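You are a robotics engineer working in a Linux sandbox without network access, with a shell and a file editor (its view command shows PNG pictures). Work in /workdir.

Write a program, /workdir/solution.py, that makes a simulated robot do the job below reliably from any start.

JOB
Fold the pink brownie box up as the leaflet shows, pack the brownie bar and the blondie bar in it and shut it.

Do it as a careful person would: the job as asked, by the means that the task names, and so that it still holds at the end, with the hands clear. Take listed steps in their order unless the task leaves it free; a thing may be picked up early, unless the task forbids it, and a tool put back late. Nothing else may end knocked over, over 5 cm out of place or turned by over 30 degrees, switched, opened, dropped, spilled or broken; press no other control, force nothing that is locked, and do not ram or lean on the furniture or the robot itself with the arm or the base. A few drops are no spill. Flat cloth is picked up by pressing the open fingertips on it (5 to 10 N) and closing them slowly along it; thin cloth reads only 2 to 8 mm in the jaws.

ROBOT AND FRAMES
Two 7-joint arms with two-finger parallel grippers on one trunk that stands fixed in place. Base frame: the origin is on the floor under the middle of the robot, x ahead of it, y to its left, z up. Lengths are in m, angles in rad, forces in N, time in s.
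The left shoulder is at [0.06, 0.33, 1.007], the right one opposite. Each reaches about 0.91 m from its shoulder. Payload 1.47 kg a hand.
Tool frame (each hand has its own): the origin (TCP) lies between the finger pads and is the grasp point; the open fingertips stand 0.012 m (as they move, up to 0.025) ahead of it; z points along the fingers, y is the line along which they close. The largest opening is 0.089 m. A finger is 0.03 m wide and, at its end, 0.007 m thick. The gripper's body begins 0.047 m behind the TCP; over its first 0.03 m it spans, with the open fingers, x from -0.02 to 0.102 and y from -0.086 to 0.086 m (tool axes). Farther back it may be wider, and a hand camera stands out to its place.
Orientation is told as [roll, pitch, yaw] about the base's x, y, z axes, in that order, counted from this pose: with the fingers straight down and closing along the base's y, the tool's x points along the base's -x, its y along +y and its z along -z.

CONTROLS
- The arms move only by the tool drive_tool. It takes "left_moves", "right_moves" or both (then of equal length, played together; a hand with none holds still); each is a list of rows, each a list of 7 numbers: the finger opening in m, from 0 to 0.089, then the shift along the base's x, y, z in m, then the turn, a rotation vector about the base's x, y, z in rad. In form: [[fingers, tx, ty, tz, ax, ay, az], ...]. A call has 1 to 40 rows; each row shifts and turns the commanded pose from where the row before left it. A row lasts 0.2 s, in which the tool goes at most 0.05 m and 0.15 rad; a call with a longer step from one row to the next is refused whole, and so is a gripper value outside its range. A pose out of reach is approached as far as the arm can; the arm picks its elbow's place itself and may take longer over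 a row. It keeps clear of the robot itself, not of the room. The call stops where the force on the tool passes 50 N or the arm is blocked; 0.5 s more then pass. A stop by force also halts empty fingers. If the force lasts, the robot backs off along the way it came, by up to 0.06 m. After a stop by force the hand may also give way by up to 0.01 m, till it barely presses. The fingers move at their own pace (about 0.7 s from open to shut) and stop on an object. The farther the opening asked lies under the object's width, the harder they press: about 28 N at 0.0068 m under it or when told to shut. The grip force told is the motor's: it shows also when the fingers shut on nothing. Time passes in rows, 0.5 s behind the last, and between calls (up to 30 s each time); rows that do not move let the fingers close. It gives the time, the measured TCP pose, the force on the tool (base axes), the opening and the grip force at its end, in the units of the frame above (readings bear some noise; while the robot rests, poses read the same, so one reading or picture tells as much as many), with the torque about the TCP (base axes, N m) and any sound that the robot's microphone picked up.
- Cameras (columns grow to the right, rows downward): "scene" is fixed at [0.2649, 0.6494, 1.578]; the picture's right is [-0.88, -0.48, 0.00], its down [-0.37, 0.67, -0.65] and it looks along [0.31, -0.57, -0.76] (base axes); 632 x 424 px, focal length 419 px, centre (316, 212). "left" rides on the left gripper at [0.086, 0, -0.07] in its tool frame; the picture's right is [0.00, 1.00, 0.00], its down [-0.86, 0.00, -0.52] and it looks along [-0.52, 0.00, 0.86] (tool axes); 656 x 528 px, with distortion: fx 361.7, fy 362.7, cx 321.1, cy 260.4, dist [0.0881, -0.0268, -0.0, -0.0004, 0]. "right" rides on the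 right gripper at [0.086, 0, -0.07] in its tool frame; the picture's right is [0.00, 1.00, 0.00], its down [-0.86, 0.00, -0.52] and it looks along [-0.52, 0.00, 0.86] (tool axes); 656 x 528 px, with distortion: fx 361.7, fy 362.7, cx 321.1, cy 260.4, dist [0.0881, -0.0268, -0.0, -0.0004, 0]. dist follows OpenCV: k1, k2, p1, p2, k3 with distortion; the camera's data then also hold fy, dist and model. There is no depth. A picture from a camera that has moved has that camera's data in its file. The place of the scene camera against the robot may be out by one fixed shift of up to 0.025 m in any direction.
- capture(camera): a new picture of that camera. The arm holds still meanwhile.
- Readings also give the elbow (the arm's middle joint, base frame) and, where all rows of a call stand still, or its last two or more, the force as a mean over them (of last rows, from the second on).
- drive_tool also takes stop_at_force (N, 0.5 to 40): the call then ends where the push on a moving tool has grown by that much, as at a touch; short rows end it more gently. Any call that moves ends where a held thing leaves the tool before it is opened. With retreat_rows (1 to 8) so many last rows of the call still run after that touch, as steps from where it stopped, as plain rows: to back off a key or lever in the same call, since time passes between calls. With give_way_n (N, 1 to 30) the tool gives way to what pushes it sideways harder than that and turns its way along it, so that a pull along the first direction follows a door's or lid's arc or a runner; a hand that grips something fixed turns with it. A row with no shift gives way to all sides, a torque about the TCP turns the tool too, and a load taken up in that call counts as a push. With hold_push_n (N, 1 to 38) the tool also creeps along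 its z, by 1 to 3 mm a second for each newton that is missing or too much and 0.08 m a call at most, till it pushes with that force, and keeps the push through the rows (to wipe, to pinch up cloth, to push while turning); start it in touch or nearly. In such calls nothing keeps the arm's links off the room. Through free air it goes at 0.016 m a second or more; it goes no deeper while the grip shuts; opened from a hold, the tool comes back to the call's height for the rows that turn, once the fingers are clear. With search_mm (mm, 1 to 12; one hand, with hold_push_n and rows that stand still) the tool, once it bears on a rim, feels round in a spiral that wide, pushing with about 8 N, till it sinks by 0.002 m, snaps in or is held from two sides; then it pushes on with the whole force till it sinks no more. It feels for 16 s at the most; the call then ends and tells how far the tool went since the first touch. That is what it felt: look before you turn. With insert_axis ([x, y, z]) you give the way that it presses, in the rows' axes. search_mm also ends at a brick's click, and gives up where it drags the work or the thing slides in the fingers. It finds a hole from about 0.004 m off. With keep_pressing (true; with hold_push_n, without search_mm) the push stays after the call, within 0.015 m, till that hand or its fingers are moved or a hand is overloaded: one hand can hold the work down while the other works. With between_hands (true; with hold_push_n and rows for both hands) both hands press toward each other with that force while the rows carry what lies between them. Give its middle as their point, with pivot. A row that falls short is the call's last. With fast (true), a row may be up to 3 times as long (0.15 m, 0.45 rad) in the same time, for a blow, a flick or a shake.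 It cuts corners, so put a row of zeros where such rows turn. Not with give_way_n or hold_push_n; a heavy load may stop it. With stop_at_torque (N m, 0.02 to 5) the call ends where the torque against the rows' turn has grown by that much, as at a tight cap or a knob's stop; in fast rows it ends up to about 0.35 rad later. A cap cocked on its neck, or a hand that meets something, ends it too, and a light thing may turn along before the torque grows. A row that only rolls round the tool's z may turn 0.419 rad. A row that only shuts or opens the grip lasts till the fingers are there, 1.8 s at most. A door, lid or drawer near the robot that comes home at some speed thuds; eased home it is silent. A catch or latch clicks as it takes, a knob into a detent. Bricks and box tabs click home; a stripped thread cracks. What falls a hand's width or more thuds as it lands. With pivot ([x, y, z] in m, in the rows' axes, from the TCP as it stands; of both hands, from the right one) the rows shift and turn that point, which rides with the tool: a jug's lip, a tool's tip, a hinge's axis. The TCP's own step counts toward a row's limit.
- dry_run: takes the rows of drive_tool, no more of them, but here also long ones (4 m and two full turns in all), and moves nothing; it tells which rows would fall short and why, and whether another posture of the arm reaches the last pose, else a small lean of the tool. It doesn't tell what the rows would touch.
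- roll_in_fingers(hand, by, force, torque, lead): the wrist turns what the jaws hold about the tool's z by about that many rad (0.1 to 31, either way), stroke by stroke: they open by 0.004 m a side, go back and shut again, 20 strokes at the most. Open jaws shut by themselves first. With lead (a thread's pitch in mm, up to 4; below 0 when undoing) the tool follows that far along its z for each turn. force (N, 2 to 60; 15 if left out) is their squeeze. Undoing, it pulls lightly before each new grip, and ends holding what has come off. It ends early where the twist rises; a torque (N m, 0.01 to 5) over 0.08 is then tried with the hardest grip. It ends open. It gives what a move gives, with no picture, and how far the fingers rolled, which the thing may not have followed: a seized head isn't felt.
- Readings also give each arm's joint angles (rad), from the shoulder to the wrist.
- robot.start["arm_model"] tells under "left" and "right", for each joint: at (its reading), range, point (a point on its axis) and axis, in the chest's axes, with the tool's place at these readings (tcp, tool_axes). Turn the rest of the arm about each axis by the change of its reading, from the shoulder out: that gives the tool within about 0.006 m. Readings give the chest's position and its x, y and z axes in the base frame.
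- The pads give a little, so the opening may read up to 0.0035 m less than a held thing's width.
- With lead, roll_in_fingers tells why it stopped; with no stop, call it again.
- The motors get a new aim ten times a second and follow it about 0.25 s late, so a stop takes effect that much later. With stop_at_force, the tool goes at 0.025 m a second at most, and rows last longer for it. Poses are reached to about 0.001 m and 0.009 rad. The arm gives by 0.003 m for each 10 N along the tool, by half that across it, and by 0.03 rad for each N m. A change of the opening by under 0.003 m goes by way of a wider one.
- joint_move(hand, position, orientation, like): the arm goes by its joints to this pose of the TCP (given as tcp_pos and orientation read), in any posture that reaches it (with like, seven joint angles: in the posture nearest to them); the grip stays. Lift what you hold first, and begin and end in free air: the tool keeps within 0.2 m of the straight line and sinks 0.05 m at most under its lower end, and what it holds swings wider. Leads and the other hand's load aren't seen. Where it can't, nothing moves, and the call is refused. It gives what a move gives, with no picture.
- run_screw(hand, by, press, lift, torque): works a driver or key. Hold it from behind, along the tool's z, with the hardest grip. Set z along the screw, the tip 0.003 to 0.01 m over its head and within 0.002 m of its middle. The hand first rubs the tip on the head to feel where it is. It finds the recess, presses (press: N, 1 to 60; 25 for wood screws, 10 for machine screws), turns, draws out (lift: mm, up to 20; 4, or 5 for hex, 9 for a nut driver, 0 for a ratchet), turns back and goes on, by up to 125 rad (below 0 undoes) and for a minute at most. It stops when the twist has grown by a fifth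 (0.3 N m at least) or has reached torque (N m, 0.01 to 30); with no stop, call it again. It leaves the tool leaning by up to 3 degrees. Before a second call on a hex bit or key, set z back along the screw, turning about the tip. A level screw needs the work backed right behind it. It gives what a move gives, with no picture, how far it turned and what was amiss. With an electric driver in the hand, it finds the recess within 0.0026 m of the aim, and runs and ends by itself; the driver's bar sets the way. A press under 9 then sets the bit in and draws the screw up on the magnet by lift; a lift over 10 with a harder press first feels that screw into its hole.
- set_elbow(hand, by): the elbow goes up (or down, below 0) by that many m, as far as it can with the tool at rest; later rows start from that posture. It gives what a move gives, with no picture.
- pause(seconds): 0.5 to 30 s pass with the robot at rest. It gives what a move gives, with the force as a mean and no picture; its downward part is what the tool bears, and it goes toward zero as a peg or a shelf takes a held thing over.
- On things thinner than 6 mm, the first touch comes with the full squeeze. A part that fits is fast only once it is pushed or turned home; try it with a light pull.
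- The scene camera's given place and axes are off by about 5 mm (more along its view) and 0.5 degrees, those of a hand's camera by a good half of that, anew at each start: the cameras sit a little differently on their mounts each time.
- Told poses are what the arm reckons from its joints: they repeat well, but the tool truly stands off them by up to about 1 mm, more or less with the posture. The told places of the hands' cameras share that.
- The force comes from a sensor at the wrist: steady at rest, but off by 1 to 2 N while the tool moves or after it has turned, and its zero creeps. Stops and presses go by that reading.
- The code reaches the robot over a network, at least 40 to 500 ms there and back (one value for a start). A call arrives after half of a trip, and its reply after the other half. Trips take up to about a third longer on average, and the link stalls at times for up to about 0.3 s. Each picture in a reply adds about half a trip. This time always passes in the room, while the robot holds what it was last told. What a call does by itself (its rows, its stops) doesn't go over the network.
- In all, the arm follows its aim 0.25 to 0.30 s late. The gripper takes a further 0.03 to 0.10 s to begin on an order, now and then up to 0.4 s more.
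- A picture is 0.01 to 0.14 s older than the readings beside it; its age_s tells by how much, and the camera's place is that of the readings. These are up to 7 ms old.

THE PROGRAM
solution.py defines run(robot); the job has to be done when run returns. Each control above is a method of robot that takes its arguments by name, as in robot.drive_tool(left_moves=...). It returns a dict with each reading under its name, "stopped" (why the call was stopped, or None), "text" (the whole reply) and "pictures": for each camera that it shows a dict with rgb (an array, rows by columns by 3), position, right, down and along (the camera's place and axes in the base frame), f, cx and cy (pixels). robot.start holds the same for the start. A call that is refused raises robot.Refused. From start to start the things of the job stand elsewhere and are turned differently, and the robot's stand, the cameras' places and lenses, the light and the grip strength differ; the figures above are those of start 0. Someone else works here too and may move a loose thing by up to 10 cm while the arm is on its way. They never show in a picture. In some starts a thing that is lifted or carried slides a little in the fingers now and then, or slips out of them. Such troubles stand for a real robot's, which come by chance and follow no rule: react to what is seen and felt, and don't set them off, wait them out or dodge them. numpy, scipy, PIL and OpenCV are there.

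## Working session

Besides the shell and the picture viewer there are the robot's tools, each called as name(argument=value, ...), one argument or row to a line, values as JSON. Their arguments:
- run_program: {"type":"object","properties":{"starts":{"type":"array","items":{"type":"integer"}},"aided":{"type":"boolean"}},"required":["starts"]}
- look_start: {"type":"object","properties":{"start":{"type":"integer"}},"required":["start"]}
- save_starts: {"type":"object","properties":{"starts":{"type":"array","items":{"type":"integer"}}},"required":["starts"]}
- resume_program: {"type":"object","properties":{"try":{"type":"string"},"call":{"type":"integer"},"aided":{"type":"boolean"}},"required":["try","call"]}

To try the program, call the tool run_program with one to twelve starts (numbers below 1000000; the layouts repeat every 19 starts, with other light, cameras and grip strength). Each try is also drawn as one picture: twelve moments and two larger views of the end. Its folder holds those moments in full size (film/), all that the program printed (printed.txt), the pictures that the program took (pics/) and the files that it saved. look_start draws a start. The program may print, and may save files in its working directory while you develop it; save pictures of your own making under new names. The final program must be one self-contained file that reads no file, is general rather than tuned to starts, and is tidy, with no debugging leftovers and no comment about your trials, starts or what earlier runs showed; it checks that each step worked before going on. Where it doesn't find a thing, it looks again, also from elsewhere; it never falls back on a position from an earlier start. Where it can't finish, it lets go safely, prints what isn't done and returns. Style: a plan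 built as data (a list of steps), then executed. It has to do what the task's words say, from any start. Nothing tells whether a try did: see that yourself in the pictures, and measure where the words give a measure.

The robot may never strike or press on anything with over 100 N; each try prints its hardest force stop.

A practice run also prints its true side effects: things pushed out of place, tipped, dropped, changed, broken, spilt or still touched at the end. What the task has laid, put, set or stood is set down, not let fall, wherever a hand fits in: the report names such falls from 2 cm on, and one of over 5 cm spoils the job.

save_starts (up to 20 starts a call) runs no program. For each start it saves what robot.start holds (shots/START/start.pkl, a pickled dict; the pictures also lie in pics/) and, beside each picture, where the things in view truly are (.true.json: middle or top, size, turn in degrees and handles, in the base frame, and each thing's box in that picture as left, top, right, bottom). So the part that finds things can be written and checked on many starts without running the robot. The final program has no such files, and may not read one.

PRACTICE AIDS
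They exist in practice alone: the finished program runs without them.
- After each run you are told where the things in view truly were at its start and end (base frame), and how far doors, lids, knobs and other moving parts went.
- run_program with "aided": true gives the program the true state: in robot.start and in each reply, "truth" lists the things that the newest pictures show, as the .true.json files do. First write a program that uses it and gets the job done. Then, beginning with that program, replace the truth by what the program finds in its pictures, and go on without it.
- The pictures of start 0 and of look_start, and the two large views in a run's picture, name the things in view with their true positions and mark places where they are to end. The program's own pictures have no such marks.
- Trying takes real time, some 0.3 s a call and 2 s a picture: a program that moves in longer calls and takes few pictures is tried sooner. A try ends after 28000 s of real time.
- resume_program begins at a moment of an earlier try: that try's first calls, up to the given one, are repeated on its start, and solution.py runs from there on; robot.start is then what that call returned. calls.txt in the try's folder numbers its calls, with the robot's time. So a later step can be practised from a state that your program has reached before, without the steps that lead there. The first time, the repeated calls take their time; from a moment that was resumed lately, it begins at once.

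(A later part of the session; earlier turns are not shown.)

```bash
cd /workdir; cat dev/parts/p3_fold.py
```

```text
# ---------------------------------------------------------------- folding

CARD = 2.8
HALF = CARD / 2
ACROSS = turn(Z, 270)
ALONG = turn(Z, 180)
UPRIGHT = Rotation.identity()
OTHER = {"left": "right", "right": "left"}


@dataclass
class Panel:
    hinge: np.ndarray
    inward: np.ndarray
    length: float
    wrist: Rotation
    gap: float = 30.0
    lead: float = 15.0

    def radial(self, angle):
        return -self.inward * cos(angle) + Z * sin(angle)

    def tangent(self, angle):
        return self.inward * sin(angle) + Z * cos(angle)

    def pad(self, angle, beyond, drop, tilt, squeeze, lift):
        """The pose with the outer pad against the free edge, its tip dropped below that edge."""
        tilted = lean(-self.inward, tilt)
        edge = self.hinge + HALF * Z + (self.length + beyond) * self.radial(angle) - HALF * self.tangent(angle)
        corner = edge - drop * self.radial(max(angle, 90 - tilt))
        return Pose(corner + tilted.apply(self.inward) * self.lead, tilted * self.wrist, self.gap,
                    lift * self.tangent(angle) - squeeze * self.radial(angle))

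    def stroke(self, stations):
        """One pose per row through the stations, each given as the arguments of pad."""
        stations, poses = np.array(stations, float), [self.pad(*stations[0])]
        for last, goal in zip(stations, stations[1:]):
            count = max(1, int(np.ceil(np.max(np.abs(goal - last) / vec(6, 5, 5, 6, 7, 7)))))
            poses += [self.pad(*station) for station in np.linspace(last, goal, count + 1)[1:]]
        return poses


def touch_edge(squeeze):
    return [(0, 6, -6, 8, 0, 0), (0, 6, 0, 8, 0, 0), (0, 5, 0, 8, 0, -3), (0, 0, 0, 8, 2, -3),
            (0, -2, 0, 8, squeeze, -3), (0, -2, 0, 8, squeeze, -3), (0, -2, 0, 8, squeeze, 0)]


def rolling_pose(wall, bend, radius):
    """The inner fingertip on the inner wall, for a front wall at this angle with this bend over its top."""
    def along(angle):
        return vec(0, -cos(angle), sin(angle))
    tilt = np.interp(bend, (90, 160), (20, 0))
    tilted, outward = lean(-Y, tilt), along(wall + bend - 90)
    stand_off = HALF - np.min(tilted.apply([[0, 0, 0], [0, 4, 0], [0, 7, 1.5]]) @ outward)
    corner = (vec(0, -81.5, HALF) + 48 * along(wall) + 7 * along(wall + min(0.8 * bend, 70))
              + radius * along(wall + bend) + stand_off * outward)
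    gap = 56.0 if bend < 95 else (corner[1] + 83.5) / cos(tilt)
    return Pose(corner - tilted.apply(Y) * gap / 2, tilted, gap)


def pinching_pose(y, z, tilt, told=None, press=0.0):
    """The inner fingertip at this place by the inner wall's foot, the outer finger behind the front wall."""
    tilted, gap = lean(Y, tilt), (y + 83 + 38 * sin(tilt)) / cos(tilt)
    return Pose(vec(0, y, z) - tilted.apply(Y) * gap / 2, tilted, gap if told is None else told, -press * Z)


class Job:
    def __init__(self, robot):
        self.rig = Rig(robot)
        self.box = None

    def go(self, **ways):
        self.rig.go(self.box, **ways)

    def hop(self, hand, goal, height):
        """Waypoints up to the height, across and down to the goal."""
        here = self.rig.pose(hand, self.box)
        return [here.moved(0 * Z), here.moved(Z * max(0, height - here.tip[2])),
                goal.moved(Z * max(0, height - goal.tip[2])), goal]

    def press(self, hand, x, y, rot, force, height):
        spot = Pose(vec(x, y, CARD - 0.5 + np.abs(rot.inv().apply(Z)) @ vec(15, 4, 0)), rot, 0.0)
        return self.hop(hand, spot.moved(8 * Z), height) + [spot.moved(Z, step=4), replace(spot, push=-force * Z)]

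    def stroke(self, hand, panel, stations):
        """Runs a stroke while the other hand braces the card against it; gives the force at its end."""
        hold, poses = self.rig.pose(OTHER[hand], self.box), panel.stroke(stations)
        brace = [replace(hold, push=hold.push[2] * Z - 0.6 * (pose.push @ panel.inward) * panel.inward) for pose in poses]
        self.go(**{hand: poses, OTHER[hand]: brace})
        return self.rig.force(hand)

    def pry(self, hand, panel):
        """Raises a short panel off the table by the friction of a pad pushed against its edge."""
        for _ in range(3):
            loaded = self.stroke(hand, panel, touch_edge(14) + [(14, -2, 0, 8, 14, 4.3), (60, -2, 0, 8, 14, 4.3)])
            free = self.stroke(hand, panel, [(60, 0, 0, 8, 0, 0), (50, 10, 0, 8, 0, 0), (22, 12, 0, 8, 0, 0)])
            if np.linalg.norm(loaded - free) > 2:
                return
        raise Trouble("the edge does not come off the table")

    def crease(self, hand, panel, angle, seconds):
        """Bends a half-raised panel past upright and holds it there, so that it stays up."""
        self.stroke(hand, panel, [(22, 10, 9, 8, 0, 0), (22, 0, 9, 8, 0, 0), (40, -1, 9, 8, 3, 3), (70, 0, 9, 8, 0, 4)]
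                    + [(angle, 0, 9, 5, 0, 4)] * int(1 + seconds * 5))
        self.go(**{hand: [panel.pad(now, 0, 9, 5, 0, 0) for now in np.linspace(angle - 15, angle * 0.4, 6)]})

    def fold_side(self, side):
        panel = Panel(vec(76 * side, 22, 0), -side * X, 46, lean(Y, 0) * ACROSS)
        self.go(right=self.press("right", -35 * side, -22, lean(-Y, 30), 28, 20),
                left=self.hop("left", panel.pad(*touch_edge(0)[0]), 70))
        self.locate()
        self.pry("left", panel)
        self.locate()
        self.crease("left", panel, 135, 6)

    def fold_ear(self, hand, wrist, side, end):
        hinge = vec(80 * side, 78 * end, 16)
        half = np.abs(wrist.apply([15, 7, 0]))

        def at(angle, off=0.0):
            along, normal = vec(-side * sin(angle), end * cos(angle), 0), vec(side * cos(angle), end * sin(angle), 0)
            return Pose(hinge + (45 - 11 * min(1, angle / 60)) * along + (HALF + off + np.abs(normal) @ half) * normal, lean(end * Y, 12) * wrist, 0.0)
        self.go(**{hand: self.hop(hand, at(0, 14), 70)})
        way = [at(angle) for angle in np.linspace(0, 163, 14)]
        self.go(**{hand: way + way[-1:] * 15})
        self.go(**{hand: [at(angle) for angle in (145, 120, 95, 70)] + [at(70).moved(52 * Z)]})

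    def raise_front(self):
        panel = Panel(vec(0, -81.5, 0), Y, 99.5, UPRIGHT)
        self.go(right=self.hop("right", panel.pad(*touch_edge(0)[0]), 80))
        self.locate()
        self.stroke("right", panel, touch_edge(7) + [(6, -2, 0, 8, 7, 0.4), (17, -3, 0, 8, 7, 1), (2, -2, 0, 8, 7, 0), (2, 6, 0, 8, 0, 0)])
        self.stroke("right", panel, touch_edge(5) + [(15, -3, 2, 25, 5, 1), (40, -3, 9, 25, 0, 2)])
        self.stroke("right", panel, [(45, -3, 9, 25, 0, 2), (55, -2, 9, 20, 0, 2), (75, -2, 9, 8, 0, 2)] + [(94, -2, 9, 8, 0, 2)] * 8)
        self.go(right=[panel.pad(now, 0, 9, 8, 0, 0) for now in np.linspace(80, 35, 4)])

    def roll_front(self):
        self.go(right=self.hop("right", rolling_pose(30, 0, 52), 110) + [rolling_pose(wall, 0, 34) for wall in range(45, 91, 9)])
        self.go(right=[rolling_pose(90, bend, np.interp(bend, (0, 70, 180), (34, 41, 39))) for bend in range(10, 91, 10)])
        for group in ((100, 110), (120, 130), (140, 150)):
            self.go(right=[rolling_pose(90, bend, np.interp(bend, (0, 70, 180), (34, 41, 39))) for bend in group])
        for station in ((-49, 12, 4), (-52, 6, 8), (-56, 6, 8), (-60, 8, 8, 0), (-66, 9, 8, 0), (-72, 10, 6, 0), (-74, 10, 0, 0), (-74, 7, 0, 0),
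                        (-74, 7, 0, 0, 10), (-74, 6, 6, 0, 12), (-74, 5, 10, 0, 12)):
            self.go(right=[pinching_pose(*station)])
        self.go(right=[Pose(vec(0, -78, 8), UPRIGHT, 24)])

    def click_front(self):
        self.go(right=[Pose(vec(0, -78, 65), UPRIGHT, 24), Pose(vec(0, -76, 60), UPRIGHT, 0)])
        self.go(right=[Pose(vec(0, -76, 51), UPRIGHT, 0, -force * Z, 4) for force in (3, 8, 14, 22, 32, 32, 32)])
        self.go(right=[Pose(vec(0, -76, 70), UPRIGHT, 0)])

    def press_back_ears(self):
        touch = Pose(vec(0, 82, 52), ACROSS, 88.9, step=6)
        self.go(left=self.hop("left", touch.moved(12 * Z), 75))
        self.go(left=[touch, replace(touch, push=-6 * Z), Pose(vec(0, 82, 43), ACROSS, 77, -6 * Z, step=5),
                      Pose(vec(0, 82, 36.5), ACROSS, 77, -11 * Z, step=5)])

    def fold_lid_panel(self, panel, spot, yaw, angle):
        self.go(right=self.press("right", *spot, turn(Z, yaw) * lean(-Y, 30), 28, 75),
                left=self.hop("left", panel.pad(*touch_edge(0)[0]), 70))
        self.locate()
        self.pry("left", panel)
        self.locate()
        self.crease("left", panel, angle, 0)

    def fold_flap(self):
        flap = Panel(vec(0, 282.3, 0), -Y, 39.2, ALONG)
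        self.go(left=self.hop("left", Pose(vec(60, 310, 60), ACROSS, 30), 60))
        self.go(right=self.press("right", 0, 190, lean(-Y, 30), 28, 15), left=self.hop("left", flap.pad(*touch_edge(0)[0]), 50))
        self.locate()
        self.pry("left", flap)
        self.locate()
        flap = replace(flap, gap=0.0, lead=-6.5)
        self.go(left=self.hop("left", flap.pad(22, 10, 9, 8, 0, 0), 32))
        self.crease("left", flap, 150, 5)

    def raise_back(self):
        lid = Panel(vec(0, 81.5, 0), -Y, 201, ACROSS, 0.0, -15.0)

        def on_wing(angle, gap):
            return Pose(lid.hinge + vec(-71.8 - 0.3 * gap, 0, HALF) + 115 * lid.radial(angle) + 14 * lid.tangent(angle), lean(Y, 20 - angle) * ACROSS, gap)
        self.go(right=self.press("right", 0, 10, lean(-Y, 25), 25, 75), left=self.hop("left", on_wing(0, 48), 60))
        self.locate()
        self.go(left=[on_wing(0, 48), on_wing(0, 0)])
        self.go(left=[on_wing(angle, 0) for angle in range(0, 55, 6)] + [on_wing(54, 0)] * 15)
        self.go(left=[on_wing(angle, 0) for angle in (46, 38, 30)] + [on_wing(30, 48)])
        self.go(left=self.hop("left", lid.pad(11, 15, 22, 25, 0, 0), 135))
        self.stroke("left", lid, [(11, 15, 22, 25, 0, 0), (11, 1, 22, 25, 0, 0), (55, 1, 25, 25, 0, 0)])
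        self.stroke("left", lid, [(55, 1, 25, 25, 0, 0), (80, 0, 25, 25, 0, 0)])
        self.stroke("left", lid, [(80, 0, 25, 25, 0, 0)] + [(104, 0, 25, 25, 0, 0)] * 20)
        self.go(left=[lid.pad(now, 3, 25, 25, 0, 0) for now in range(90, 15, -10)])

    def pack(self, bar, x):
        grip = Pose(vec(0, 0, 7), turn(Z, -90), 70)
        grip = replace(grip, rot=turn(Z, (bar.yaw % 180) - 180 - bar.yaw)).out_of(bar).within(self.box)
        self.go(right=self.hop("right", grip, 80))
        self.go(right=[replace(grip, gap=41)] * 2)
        place = Pose(vec(x, 0, CARD + 7.5), turn(Z, -90), 41)
        self.go(right=self.hop("right", place.moved(10 * Z), 80) + [replace(place, step=4)])
        self.go(right=[replace(place, gap=53)] * 2)
        self.go(right=[place.moved(70 * Z, gap=53)])

    def shut_lid(self):
        def cupping(angle, x, force=0, pitch=30):
            rot = turn(Y, 16) * turn(X, pitch)
            return on_lid(angle, Pose(vec(x, -120, -19.5) + rot.apply([-38, 15, 0]), rot * ACROSS, 76, -force * X, 20))

        def poking(angle, x, force=0):
            rot = turn(Y, -16) * turn(X, 45)
            return on_lid(angle, Pose(vec(-x, -110, -19.5) - rot.apply(15 * X), rot, 0, force * X, 20))
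        back = Panel(vec(64, 81.5, 0), -Y, 201, ACROSS, 76.0, -15.0)
        self.go(right=self.hop("right", Pose(vec(0, -73, 62), lean(-Y, 25), 0), 80) + [Pose(vec(0, -73, 52.5), lean(-Y, 25), 0, -20 * Z, 4)])
        self.locate()
        self.stroke("left", back, [(20, 5, 25, 25, 0, 0), (30, 1, 25, 25, 0, 0), (90, 0, 33, 25, 0, 0)])
        lid = replace(back, hinge=vec(64, 81.5, 48), length=153)
        self.stroke("left", lid, [(90, 0, 33, 25, 0, 0), (122, 0, 33, 28, 0, 0)])
        self.go(left=[cupping(122, 100)], right=self.hop("right", Pose(vec(-125, -75, 80), lean(-Y, 10), 0), 80) + [poking(122, 120).moved(0 * Z), poking(122, 100)])
        self.locate()
        squeeze = [(122, 90, 1), (122, 80, 4), (122, 73, 7), (122, 67.5, 11), (122, 67.5, 11)]
        self.go(left=[cupping(*station) for station in squeeze], right=[poking(*station) for station in squeeze])
        for group in ((126, 132), (138, 144), (151, 158)):
            self.go(left=[cupping(angle, 67.5, 11) for angle in group], right=[poking(angle, 67.5, 11) for angle in group])
        self.go(left=[cupping(158, 90)], right=[poking(158, 90)])
        self.locate()
        self.go(left=[cupping(150, 90)])
        self.go(left=[cupping(163, 90, 0, 5)], right=[Pose(vec(-110, -105, 70), UPRIGHT, 0), Pose(vec(0, -105, 57), lean(-Y, 25), 0)])
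        self.go(right=[Pose(vec(0, -73, 56), lean(-Y, 25), 0, step=8)])
        self.go(left=[cupping(170, 90, 0, 5)], right=[Pose(vec(0, -76, 56), lean(-Y, 25), 0, step=1)])
        self.go(right=[Pose(vec(0, -130, 80), lean(-Y, 25), 0)])
        for angle in (175, 180, 182):
            self.go(left=[cupping(angle, 90, 0, 5)])
        self.go(left=[cupping(182, 90, 0, 5).moved(20 * Z)])


def on_lid(angle, pose):
    """Carries a pose, given from the shut lid's hinge, along with the lid; it is shut at 180 degrees."""
    swing = turn(X, angle - 180)
    return replace(pose, tip=vec(0, 81.5, HALF + 48) + swing.apply(pose.tip), rot=swing * pose.rot)
```

```bash
cd /workdir; cat dev/parts/dbg.py; cat dev/main.py; cat dev/mk.py; cat dev/fake.py; cat dev/reach.py; cat dev/kin.py
```

```text
np.set_printoptions(precision=1,suppress=True,linewidth=200)
import sys
SH={'left side':'LS','right side':'RS','left front ear':'LFE','right front ear':'RFE','left back ear':'LBE','right back ear':'RBE','front wall':'FW','wall top':'WT','inner wall':'IW','back wall':'BW','lid':'LID','left lid wing':'LW','right lid wing':'RW','lid flap':'FL'}
def LOG(*a): print(*a,file=open('log.txt','a'))
def truth(rig): return {t['name']:t for t in rig.reply.get('truth',[])}
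def true_frame(rig):
    T=truth(rig); b=T.get('pink brownie box')
    if b is None: return None
    M={'left side':(-76.2,0.4),'right side':(76.2,0.4),'front wall':(0,-81.5),'back wall':(0,81.5)}
    P=[(M[k],T['pink brownie box '+k]['pivot'][:2]) for k in M if 'pink brownie box '+k in T]+[((0,0),b['centre'][:2])]
    a=np.array([complex(*p[0]) for p in P]); c=np.array([complex(*p[1]) for p in P])*1e3
    y=np.degrees(np.angle(np.sum((c-c.mean())*np.conj(a-a.mean())))) if len(P)>2 else b['yaw']
    y=np.clip(y,b['yaw']-.5,b['yaw']+.5); o=c.mean()-a.mean()*np.exp(1j*np.radians(y))
    return Frame(vec(o.real,o.imag,783.8),float(y))
_seen={}
def logstate(rig,frame,hands,tag):
    T=truth(rig); o=f"{rig.reply['t']} #{_calls[0]} {tag} "+' '.join(f"{h[0]}{rig.tip(h,frame)}g{rig.opening(h):.0f} F{rig.force(h,frame)}" for h in hands)
    for h in HANDS:
        if h not in hands and rig.arms[h].pose.push.any(): o+=f" {h[0]}F{rig.force(h,frame)}"
        if rig.reply[h+'_elbow'][2]<1.02: o+=f" ELBOW{h[0]}{rig.reply[h+'_elbow'][2]}"
    f=true_frame(rig)
    if f: o+=f" box{frame.into(f.origin)[:2]}{f.yaw-frame.yaw:.1f}"+(f" tilt{T['pink brownie box']['tilt']}" if T['pink brownie box']['tilt'] else '')
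    if f and 'pink brownie box back wall' not in T and 'pink brownie box lid' in T:
        t=T['pink brownie box lid']; c=f.into(vec(*t['centre'])*1e3); a=np.radians(t['now'])
        T['pink brownie box back wall']={'now':np.degrees(np.arctan2(c[2]-1.4,c[1]-81.5)-np.arctan2(76.5*np.sin(a),48+76.5*np.cos(a)))}
    for k,v in SH.items():
        t=T.get('pink brownie box '+k)
        if t and abs(t['now']-_seen.get(v,0))>1.5: _seen[v]=t['now']; o+=f" {v}={t['now']:.0f}"
    LOG(o.replace('  ',' ').replace('  ',' '),*[l[:150] for l in rig.reply['text'].split('\n') if not l.startswith(('t:','left_','right_','left joints','right joints','chest','truth'))])
    open('joints.txt','a').write(repr({**{k:v for k,v in rig.reply.items() if k not in('text','pictures','arm_model')},'tag':tag,'call':_calls[0],'frame':(frame.origin.tolist(),float(frame.yaw)),'cmd':{h:(a.tcp.tolist(),a.rot.as_rotvec().tolist(),a.pose.tip.tolist(),float(a.pose.gap),a.pose.push.tolist()) for h,a in rig.arms.items()}})+'\n')
_go=Rig.go
def _logged(self,frame,**ways):
    f=sys._getframe(1)
    if f.f_code.co_name=='go': f=f.f_back
    try: _go(self,frame,**ways)
    finally: logstate(self,frame,[h for h in HANDS if h in ways],f.f_code.co_name)
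Rig.go=_logged
_calls=[0]
class Counted:
    def __init__(s,r): s._r=r; s.start=dict(r.start); s.Refused=r.Refused
    def __getattr__(s,k):
        def f(**kw):
            _calls[0]+=1; return getattr(s._r,k)(**kw)
        return f
def make(robot):
    robot=Counted(robot)
    if RESUME: robot.start.setdefault('arm_model',RESUME['arm_model']); _calls[0]=RESUME['call']
    job=Job(robot)
    if RESUME:
        for h,a in job.rig.arms.items():
            c=RESUME['cmd'][h]; a.tcp=vec(*c[0]); a.rot=Rotation.from_rotvec(c[1]); a.pose=Pose(vec(*c[2]),a.rot,c[3],vec(*c[4]))
        job.box=Frame(vec(*RESUME['frame'][0]),RESUME['frame'][1])
    return job
def use_truth():
    def locate(self,*a,**k): self.box=true_frame(self.rig) or self.box
    Job.locate=locate
def true_bar(rig,name):
    t=truth(rig)[name]; return Frame(vec(*t['centre'])*1e3-10*Z,t['yaw'])
def run(robot):
    use_truth(); job=make(robot); job.locate(); rig=job.rig
    job.shut_lid()
    job.go(left=[Pose(vec(0,-25,200),ACROSS,64)])
    job.go(left=[Pose(vec(0,-25,200),ACROSS,64)]*39)
# usage: mk.py main.py [try call]  -> solution.py (debug build; with resume state)
import sys,glob,pickle,re
s=''.join(open(f).read() for f in sorted(glob.glob('/workdir/dev/parts/p[0-8]*.py')))+open('/workdir/dev/parts/dbg.py').read()
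R=None
if len(sys.argv)>2:
    d=glob.glob(f'/workdir/runs/{sys.argv[2]}*')[0]
    R=[x for x in map(eval,open(d+'/joints.txt')) if x['call']==int(sys.argv[3])][-1]
    R={k:R[k] for k in('cmd','frame','call','extra') if k in R}
    R['arm_model']=pickle.load(open('/workdir/shots/%d/start.pkl'%(int(d.split('start')[-1])%19),'rb'))['arm_model']
open('/workdir/solution.py','w').write(s+f'RESUME={R!r}\n'+open(sys.argv[1]).read())
# kinematic stand-in for the robot: min-norm IK, no contacts
import pickle,sys,numpy as np
from scipy.spatial.transform import Rotation as Rot
from kin import Kin
DOWN=np.diag([-1.,1,-1])
class Fake:
    class Refused(Exception): pass
    def __init__(s,n=7):
        s.start=pickle.load(open(f'/workdir/shots/{n}/start.pkl','rb')); s.H=('left','right'); s.t=0
        s.K={h:Kin(s.start,h) for h in s.H}; s.q={h:s.K[h].q0.copy() for h in s.H}
        s.p={h:np.array(s.start[h+'_tcp_pos']) for h in s.H}; s.R={h:Rot.from_euler('xyz',s.start[h+'_orientation']) for h in s.H}; s.g={h:.0889 for h in s.H}
        s.rec=[]; s.tag=''; s.last={}
    def ik(s,h,n=4):
        k=s.K[h]; q=s.q[h]; G=s.R[h].as_matrix()@DOWN
        for i in range(n):
            t,R,P,A=k.fk(q); e=np.r_[s.p[h]-t,Rot.from_matrix(G@R.T).as_rotvec()]
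            if np.abs(e).max()<4e-4: break
            J=np.r_[np.cross(A,t-P).T,A.T]; d=J.T@np.linalg.solve(J@J.T+1e-5*np.eye(6),e); d*=min(1,.3/np.abs(d).max())
            q=np.clip(q+d,*k.lim.T); q[3]=max(q[3],.42)
        s.q[h]=q; s.last[h]=dict(q=q,P=P*1e3,t=t*1e3,R=R,g=s.g[h]*1e3,err=np.linalg.norm(e[:3])*1e3)
    def reply(s):
        r=dict(stopped=None,text='',t=s.t)
        for h in s.H: r.update({h+'_tcp_pos':list(s.p[h]),h+'_orientation':list(s.R[h].as_euler('xyz')),h+'_joint angles':list(s.q[h]),h+'_gripper_width':s.g[h],h+'_wrist_force':list(np.random.randn(3)*20),h+'_gripper_force':20})
        return r
    def drive_tool(s,**kw):
        n=len(kw.get('left_moves') or kw['right_moves']); assert n<=40
        for i in range(n):
            for h in s.H:
                if h+'_moves' in kw:
                    r=kw[h+'_moves'][i]
                    if np.linalg.norm(r[1:4])>.05 or np.linalg.norm(r[4:])>.15 or not 0<=r[0]<=.089: raise s.Refused(f'{s.tag} {h} row {i} {r}')
                    s.g[h]=r[0]; s.p[h]=s.p[h]+r[1:4]; s.R[h]=Rot.from_rotvec(r[4:])*s.R[h]
                    if np.abs(r[1:]).max()>1e-5 or h not in s.last: s.ik(h,6)
                    else: s.last[h]=dict(s.last[h],g=r[0]*1e3)
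            s.rec.append((s.tag,dict(s.last)))
        s.t+=n*.2+.7; return s.reply()
    def joint_move(s,hand,position,orientation,like):
        s.q[hand]=np.array(like,float); s.p[hand]=np.array(position); s.R[hand]=Rot.from_euler('xyz',orientation); s.ik(hand,40); s.t+=4; return s.reply()
from fake import *
exec(open('parts/p1_motion.py').read()+open('parts/p3_fold.py').read())
np.set_printoptions(precision=2,suppress=True,linewidth=200)
Job.locate=lambda s:None
def seq(x,y,yaw):
    f=Fake(); job=Job(f); rig=job.rig; job.box=Frame(vec(x,y,783.8),yaw)
    rig.swing('right',Pose(vec(0,-200,200),UPRIGHT,0).out_of(job.box),[0.2,0,0.2,2.0,0,1.2,-2.6])
    job.go(left=[Pose(vec(-100,60,200),turn(Z,a),30) for a in (90,180,270)])
    f.tag='sides'; job.fold_side(-1); job.fold_side(1)
    f.tag='bears'; job.go(right=job.press("right",0,-35,lean(-Y,25),15,15))
    job.fold_ear('left',ALONG,1,1); job.fold_ear('left',ALONG,-1,1)
    f.tag='fears'; job.go(right=job.hop('right',Pose(vec(0,-100,90),UPRIGHT,0),90),left=job.press("left",0,35,lean(Y,15)*ACROSS,25,75))
    job.fold_ear('right',UPRIGHT,1,-1); job.fold_ear('right',UPRIGHT,-1,-1)
    f.tag='front'; job.raise_front(); job.press_back_ears()
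    f.tag='roll'; job.roll_front(); job.click_front()
    job.go(left=[job.rig.pose('left',job.box).moved(50*Z)])
    near=Panel(vec(-71.8,235,0),X,37.7,ACROSS); far=Panel(vec(71.8,235,0),-X,37.7,ACROSS)
    f.tag='nearw'; job.go(left=job.hop('left',near.pad(*touch_edge(0)[0]),80)); job.fold_lid_panel(near,(35,190),0,92)
    job.go(right=[rig.pose('right',job.box).moved(vec(0,-40,80))])
    f.tag='farw'; job.go(left=job.hop('left',far.pad(*touch_edge(0)[0]),60)); job.fold_lid_panel(far,(-10,185),-25,92)
    f.tag='flap'; job.fold_flap(); f.tag='back'; job.raise_back(); f.tag='shut'; job.shut_lid()
    return f
for a in eval(sys.argv[1]):
    f=seq(*a); print(a,round(f.t))
    for h in f.H:
        Q=np.array([r[h]['q'] for t,r in f.rec]); E={}
        for t,r in f.rec:
            if r[h]['err']>1.5 or r[h]['q'][3]<.7: E[t]=max(E.get(t,0),round(r[h]['err']))
        print('  ',h[0],Q.min(0),Q.max(0),round(min(r[h]['P'][3,2] for t,r in f.rec)),E)
import numpy as np, pickle
from scipy.spatial.transform import Rotation as Rot
class Kin:
    def __init__(s,start,h):
        m=start['arm_model'][h]; o=np.array(start['chest position'])
        s.q0=np.array(m['at']); s.P=np.array(m['point'])+o; s.A=np.array(m['axis']); s.A/=np.linalg.norm(s.A,axis=1)[:,None]
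        s.t=np.array(m['tcp'])+o; s.T=np.array(m['tool_axes']).T; s.lim=np.array(m['range'])
    def fk(s,q):
        R=np.eye(3); t=np.zeros(3); P=[];A=[]
        for p,a,Rj in zip(s.P,s.A,Rot.from_rotvec(s.A*(np.array(q)-s.q0)[:,None]).as_matrix()):
            P.append(R@p+t); A.append(R@a); t=t+R@(p-Rj@p); R=R@Rj
        return R@s.t+t,R@s.T,np.array(P),np.array(A)
    def jac(s,q):
        t,R,P,A=s.fk(q); return np.r_[np.cross(A,t-P).T,A.T]
```

```bash
cd /workdir; cat dev/cam.py dev/ortho.py dev/clear.py dev/mont.py dev/log.sh dev/maps.py dev/q.py; ls shots/3 shots/3/pics; cat shots/3/pics/000_scene.true.json | head -c 2500; ls runs/041_start7 runs/041_start7/*/ | head -60
```

```text
import numpy as np, cv2, json, pickle
def K(p): return np.array([[p['f'],0,p['cx']],[0,p.get('fy',p['f']),p['cy']],[0,0,1.]])
def D(p): return np.array(p.get('dist',np.zeros(5)),float)
def Rm(p): return np.array([p['right'],p['down'],p['along']],float)
def proj(p,X):
    X=np.atleast_2d(np.array(X,float)); c=(X-np.array(p['position']))@Rm(p).T
    return cv2.projectPoints(c.reshape(-1,1,3),np.zeros(3),np.zeros(3),K(p),D(p))[0].reshape(-1,2)
def ray(p,uv):
    n=cv2.undistortPoints(np.array(uv,float).reshape(-1,1,2),K(p),D(p)).reshape(-1,2)
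    return np.c_[n,np.ones(len(n))]@Rm(p)
def hit(p,uv,z):
    r=ray(p,uv); o=np.array(p['position']); return o+r*((z-o[2])/r[:,2])[:,None]
def load(png):
    p=json.load(open(png[:-4]+'.json')); p['rgb']=cv2.imread(png)[:,:,::-1].copy(); return p
from cam import *
def ortho(p,c,yaw,z,xr,yr,res):
    xs=np.arange(xr[0],xr[1],res); ys=np.arange(yr[0],yr[1],res)
    Y,X=np.meshgrid(ys,xs)   # rows: x, cols: y
    cs,sn=np.cos(yaw),np.sin(yaw)
    P=np.stack([c[0]+cs*X-sn*Y,c[1]+sn*X+cs*Y,np.full_like(X,z)],-1)
    uv=proj(p,P.reshape(-1,3)).reshape(*X.shape,2).astype(np.float32)
    return cv2.remap(p['rgb'],uv[...,0],uv[...,1],cv2.INTER_CUBIC)
if __name__=='__main__':
    ims=[]
    for n,yr in ((11,(-.2,-.02)),(13,(-.02,.06)),(15,(.06,.2)),(18,(.2,.35))):
        p=load(f'../runs/002_start7/pics/{n:03d}_left.png')
        ims.append(ortho(p,(0.491,0.127),np.radians(-7.9),0.787,(-.14,.14),(yr[0],yr[1]-1e-6),1/3000))
    im=np.concatenate(ims,1); print(im.shape)
    cv2.imwrite('../m.png',im[:,:,::-1])
import numpy as np
from scipy.spatial import cKDTree
def _box(x0,x1,y0,y1,z0,z1,s=6):
    g=np.stack(np.meshgrid(*[np.linspace(a,b,max(2,int((b-a)/s)+2)) for a,b in((x0,x1),(y0,y1),(z0,z1))],indexing='ij'),-1)
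    m=np.ones(g.shape[:3],bool); m[1:-1,1:-1,1:-1]=0; return g[m]
def _cyl(r,z0,z1,s=8):
    a,z=np.meshgrid(np.linspace(0,2*np.pi,int(2*np.pi*r/s)),np.arange(z0,z1,s)); return np.c_[r*np.cos(a.ravel()),r*np.sin(a.ravel()),z.ravel()]
# hand frame: upright, yaw 0, origin at the closed tip; camera toward -x
BODY=np.vstack([_box(-22,22,-52,52,71,85),_box(-32,32,-52,52,85,98),_box(-40,40,-52,52,98,130),_box(-112,-80,-21,21,91,130),_box(-90,-30,-7,7,120,170),_box(30,65,-23,23,110,158),_cyl(40,130,280)])
def hand(pose):
    g=pose.gap/2; L=np.sqrt(55**2-(g-8.95)**2)-30
    f=np.vstack([_box(-15,15,g,g+7,0,12,4),_box(-15,15,g,g+11,12,38,4),_box(-15,15,g,g+25,38,52),_box(-18,18,g,g+42,52,80)])
    return pose.tip+pose.rot.apply(np.vstack([f,f*[1,-1,1],BODY+[0,0,L-24.3]]))
def gap(a,b):
    A,B=hand(a),hand(b); d,i=cKDTree(A).query(B); k=d.argmin(); return round(d[k]),B[k].round()
import sys
from PIL import Image
# usage: mont.py cols scale [r] files...
a=sys.argv[1:]; cols=int(a[0]); sc=float(a[1]); a=a[2:]
rot=a[0]=='r'
if rot: a=a[1:]
ims=[Image.open(f).convert('RGB') for f in a]
ims=[(i.rotate(180) if rot else i).resize((int(i.width*sc),int(i.height*sc)),Image.LANCZOS) for i in ims]
w=max(i.width for i in ims); h=max(i.height for i in ims)
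W=Image.new('RGB',(w*cols,h*((len(ims)+cols-1)//cols)))
for k,i in enumerate(ims): W.paste(i,((k%cols)*w,(k//cols)*h))
W.save('/workdir/m.png')
date +%T; cat $(ls -d /workdir/runs/* | tail -1)/log.txt
from ortho import *
ims=[]
for s in range(19):
    p=load(f'../shots/{s}/pics/000_scene.png')
    im=ortho(p,(0,0),0,0.784,(0.1,1.1),(-.45,.85),1/290)[::-1,::-1].copy()
    for x in np.arange(.2,1.1,.1): cv2.line(im,(0,int((1.1-x)*290)),(6 if abs(x-.5)>.01 else 400,int((1.1-x)*290)),(0,255,0),1)
    cv2.line(im,(int(.85*290),0),(int(.85*290),300),(0,255,0),1)
    cv2.putText(im,str(s),(10,20),0,.7,(255,255,0),2)
    ims.append(im); print(s,p['position'],p['f'],end=';')
ims.append(ims[0]*0)
cv2.imwrite('../m.png',np.concatenate([np.concatenate(ims[i:i+5],1) for i in range(0,20,5)])[:,:,::-1])
import sys,glob,numpy as np
d=glob.glob(f'/workdir/runs/{sys.argv[1]}*')[0]
for x in map(eval,open(d+'/joints.txt')):
    if x['call']>=int(sys.argv[2]):
        T={t['name'][17:]:t for t in x.get('truth',[])}
        print(x['call'],x['left_gripper_force'],x['right_gripper_width'],x['right_gripper_force'],[T[k]['now'] for k in sys.argv[3:] if k in T])
shots/3:
pics
start.pkl

shots/3/pics:
000_left.json
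000_left.png
000_left.true.json
000_right.json
000_right.png
000_right.true.json
000_scene.json
000_scene.png
000_scene.true.json
{"time_s": 0.0, "things": [{"name": "pink brownie box", "centre": [0.606, 0.125, 0.785], "size": [0.153, 0.163, 0.003], "yaw": -25.0, "tilt": 0, "foot_top_z": [0.784, 0.787], "box": [252, 215, 365, 292]}, {"name": "brownie bar", "centre": [0.682, -0.148, 0.8], "size": [0.1, 0.046, 0.02], "yaw": 123.0, "tilt": 0, "foot_top_z": [0.79, 0.81], "box": [311, 154, 337, 183]}, {"name": "pink brownie box inside", "top": [0.607, 0.126, 0.787], "size": [0.126, 0.126], "yaw": -25.0}, {"name": "blondie bar", "centre": [0.607, -0.197, 0.8], "size": [0.1, 0.046, 0.02], "yaw": 123.0, "tilt": 0, "foot_top_z": [0.79, 0.81], "box": [345, 151, 373, 179]}, {"name": "pink brownie box left side", "centre": [0.515, 0.167, 0.785], "moves": "turns", "axis": [0.42, 0.91, 0.0], "pivot": [0.537, 0.157, 0.785], "now": -0.0, "shut_open": [90.0, 0.0], "box": [304, 251, 382, 306]}, {"name": "pink brownie box left front ear", "centre": [0.47, 0.07, 0.785], "handles": [[0.469, 0.045, 0.785]], "moves": "turns", "axis": [-0.91, 0.42, 0.0], "pivot": [0.482, 0.097, 0.785], "now": -0.0, "shut_open": [90.0, 0.0], "box": [365, 238, 397, 263]}, {"name": "pink brownie box left back ear", "centre": [0.559, 0.263, 0.785], "handles": [[0.577, 0.277, 0.785]], "moves": "turns", "axis": [0.91, -0.42, 0.0], "pivot": [0.547, 0.238, 0.785], "now": 0.0, "shut_open": [90.0, 0.0], "box": [281, 291, 321, 319]}, {"name": "pink brownie box front wall", "centre": [0.562, 0.029, 0.785], "moves": "turns", "axis": [-0.91, 0.42, 0.0], "pivot": [0.572, 0.051, 0.785], "now": -0.0, "shut_open": [90.0, 0.0], "box": [313, 206, 381, 250]}, {"name": "pink brownie box wall top", "centre": [0.55, 0.004, 0.785], "moves":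 "turns", "axis": [-0.91, 0.42, 0.0], "pivot": [0.552, 0.007, 0.785], "now": -0.0, "shut_open": [90.0, 0.0], "box": [329, 205, 381, 238]}, {"name": "pink brownie box inner wall", "centre": [0.539, -0.02, 0.785], "handles": [[0.532, -0.034, 0.785]], "moves": "turns", "axis": [-0.91, 0.42, 0.0], "pivot": [0.549, 0.001, 0.785], "now": 0.0, "shut_open": [90.0, 0.0], "box": [332, 198, 395, 238]}, {"name": "serving slab", "centre": [0.644, -0.173, 0.787], "size": [0.13, 0.19, 0.006], "yaw": 123.0, "tilt": 0, "foot_top_z": [0.784, 0.79], "box": [299, 153, 385, 190]}, {"name": "pink brownie box back wall", "centre": [0.651, 0.221, 0.785], "moves": "turns", "axis": [0.91, -0.42, 0.0], "pivot": [0.641, 0.199, 0.785], "now": -0.0, "shut_open": [90.0, 0.0], "box": [231, 249, 302, 306]}, {"name": "pink brownie box left lid wiruns/041_start7:
calls.txt
film
film.png
joints.txt
log.txt
printed.txt
solution.py

runs/041_start7/film/:
00_287s.png
01_287s.png
02_303s.png
03_303s.png
04_303s.png
05_303s.png
06_320s.png
07_320s.png
08_320s.png
09_320s.png
10_331s.png
11_331s.png
```

View /workdir/start0/pics/000_scene.png

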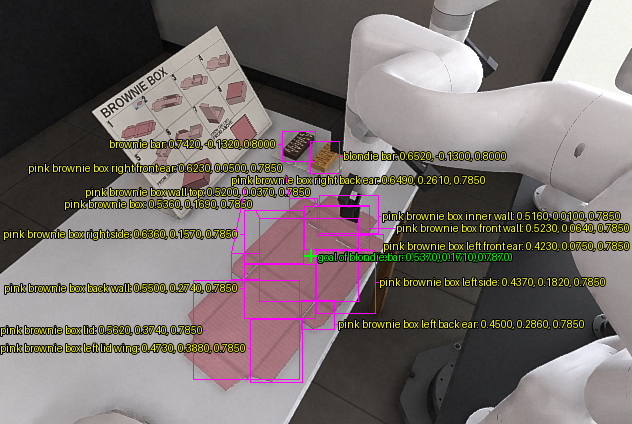

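```bash
cd /workdir; python3 dev/mont.py 5 0.6 $(for i in $(seq 0 18); do echo shots/$i/pics/000_scene.png; done); cp m.png m2.png; python3 dev/mont.py 5 0.5 r $(for i in $(seq 0 18); do echo shots/$i/pics/000_left.png; done)
```

```text
(no output)
```

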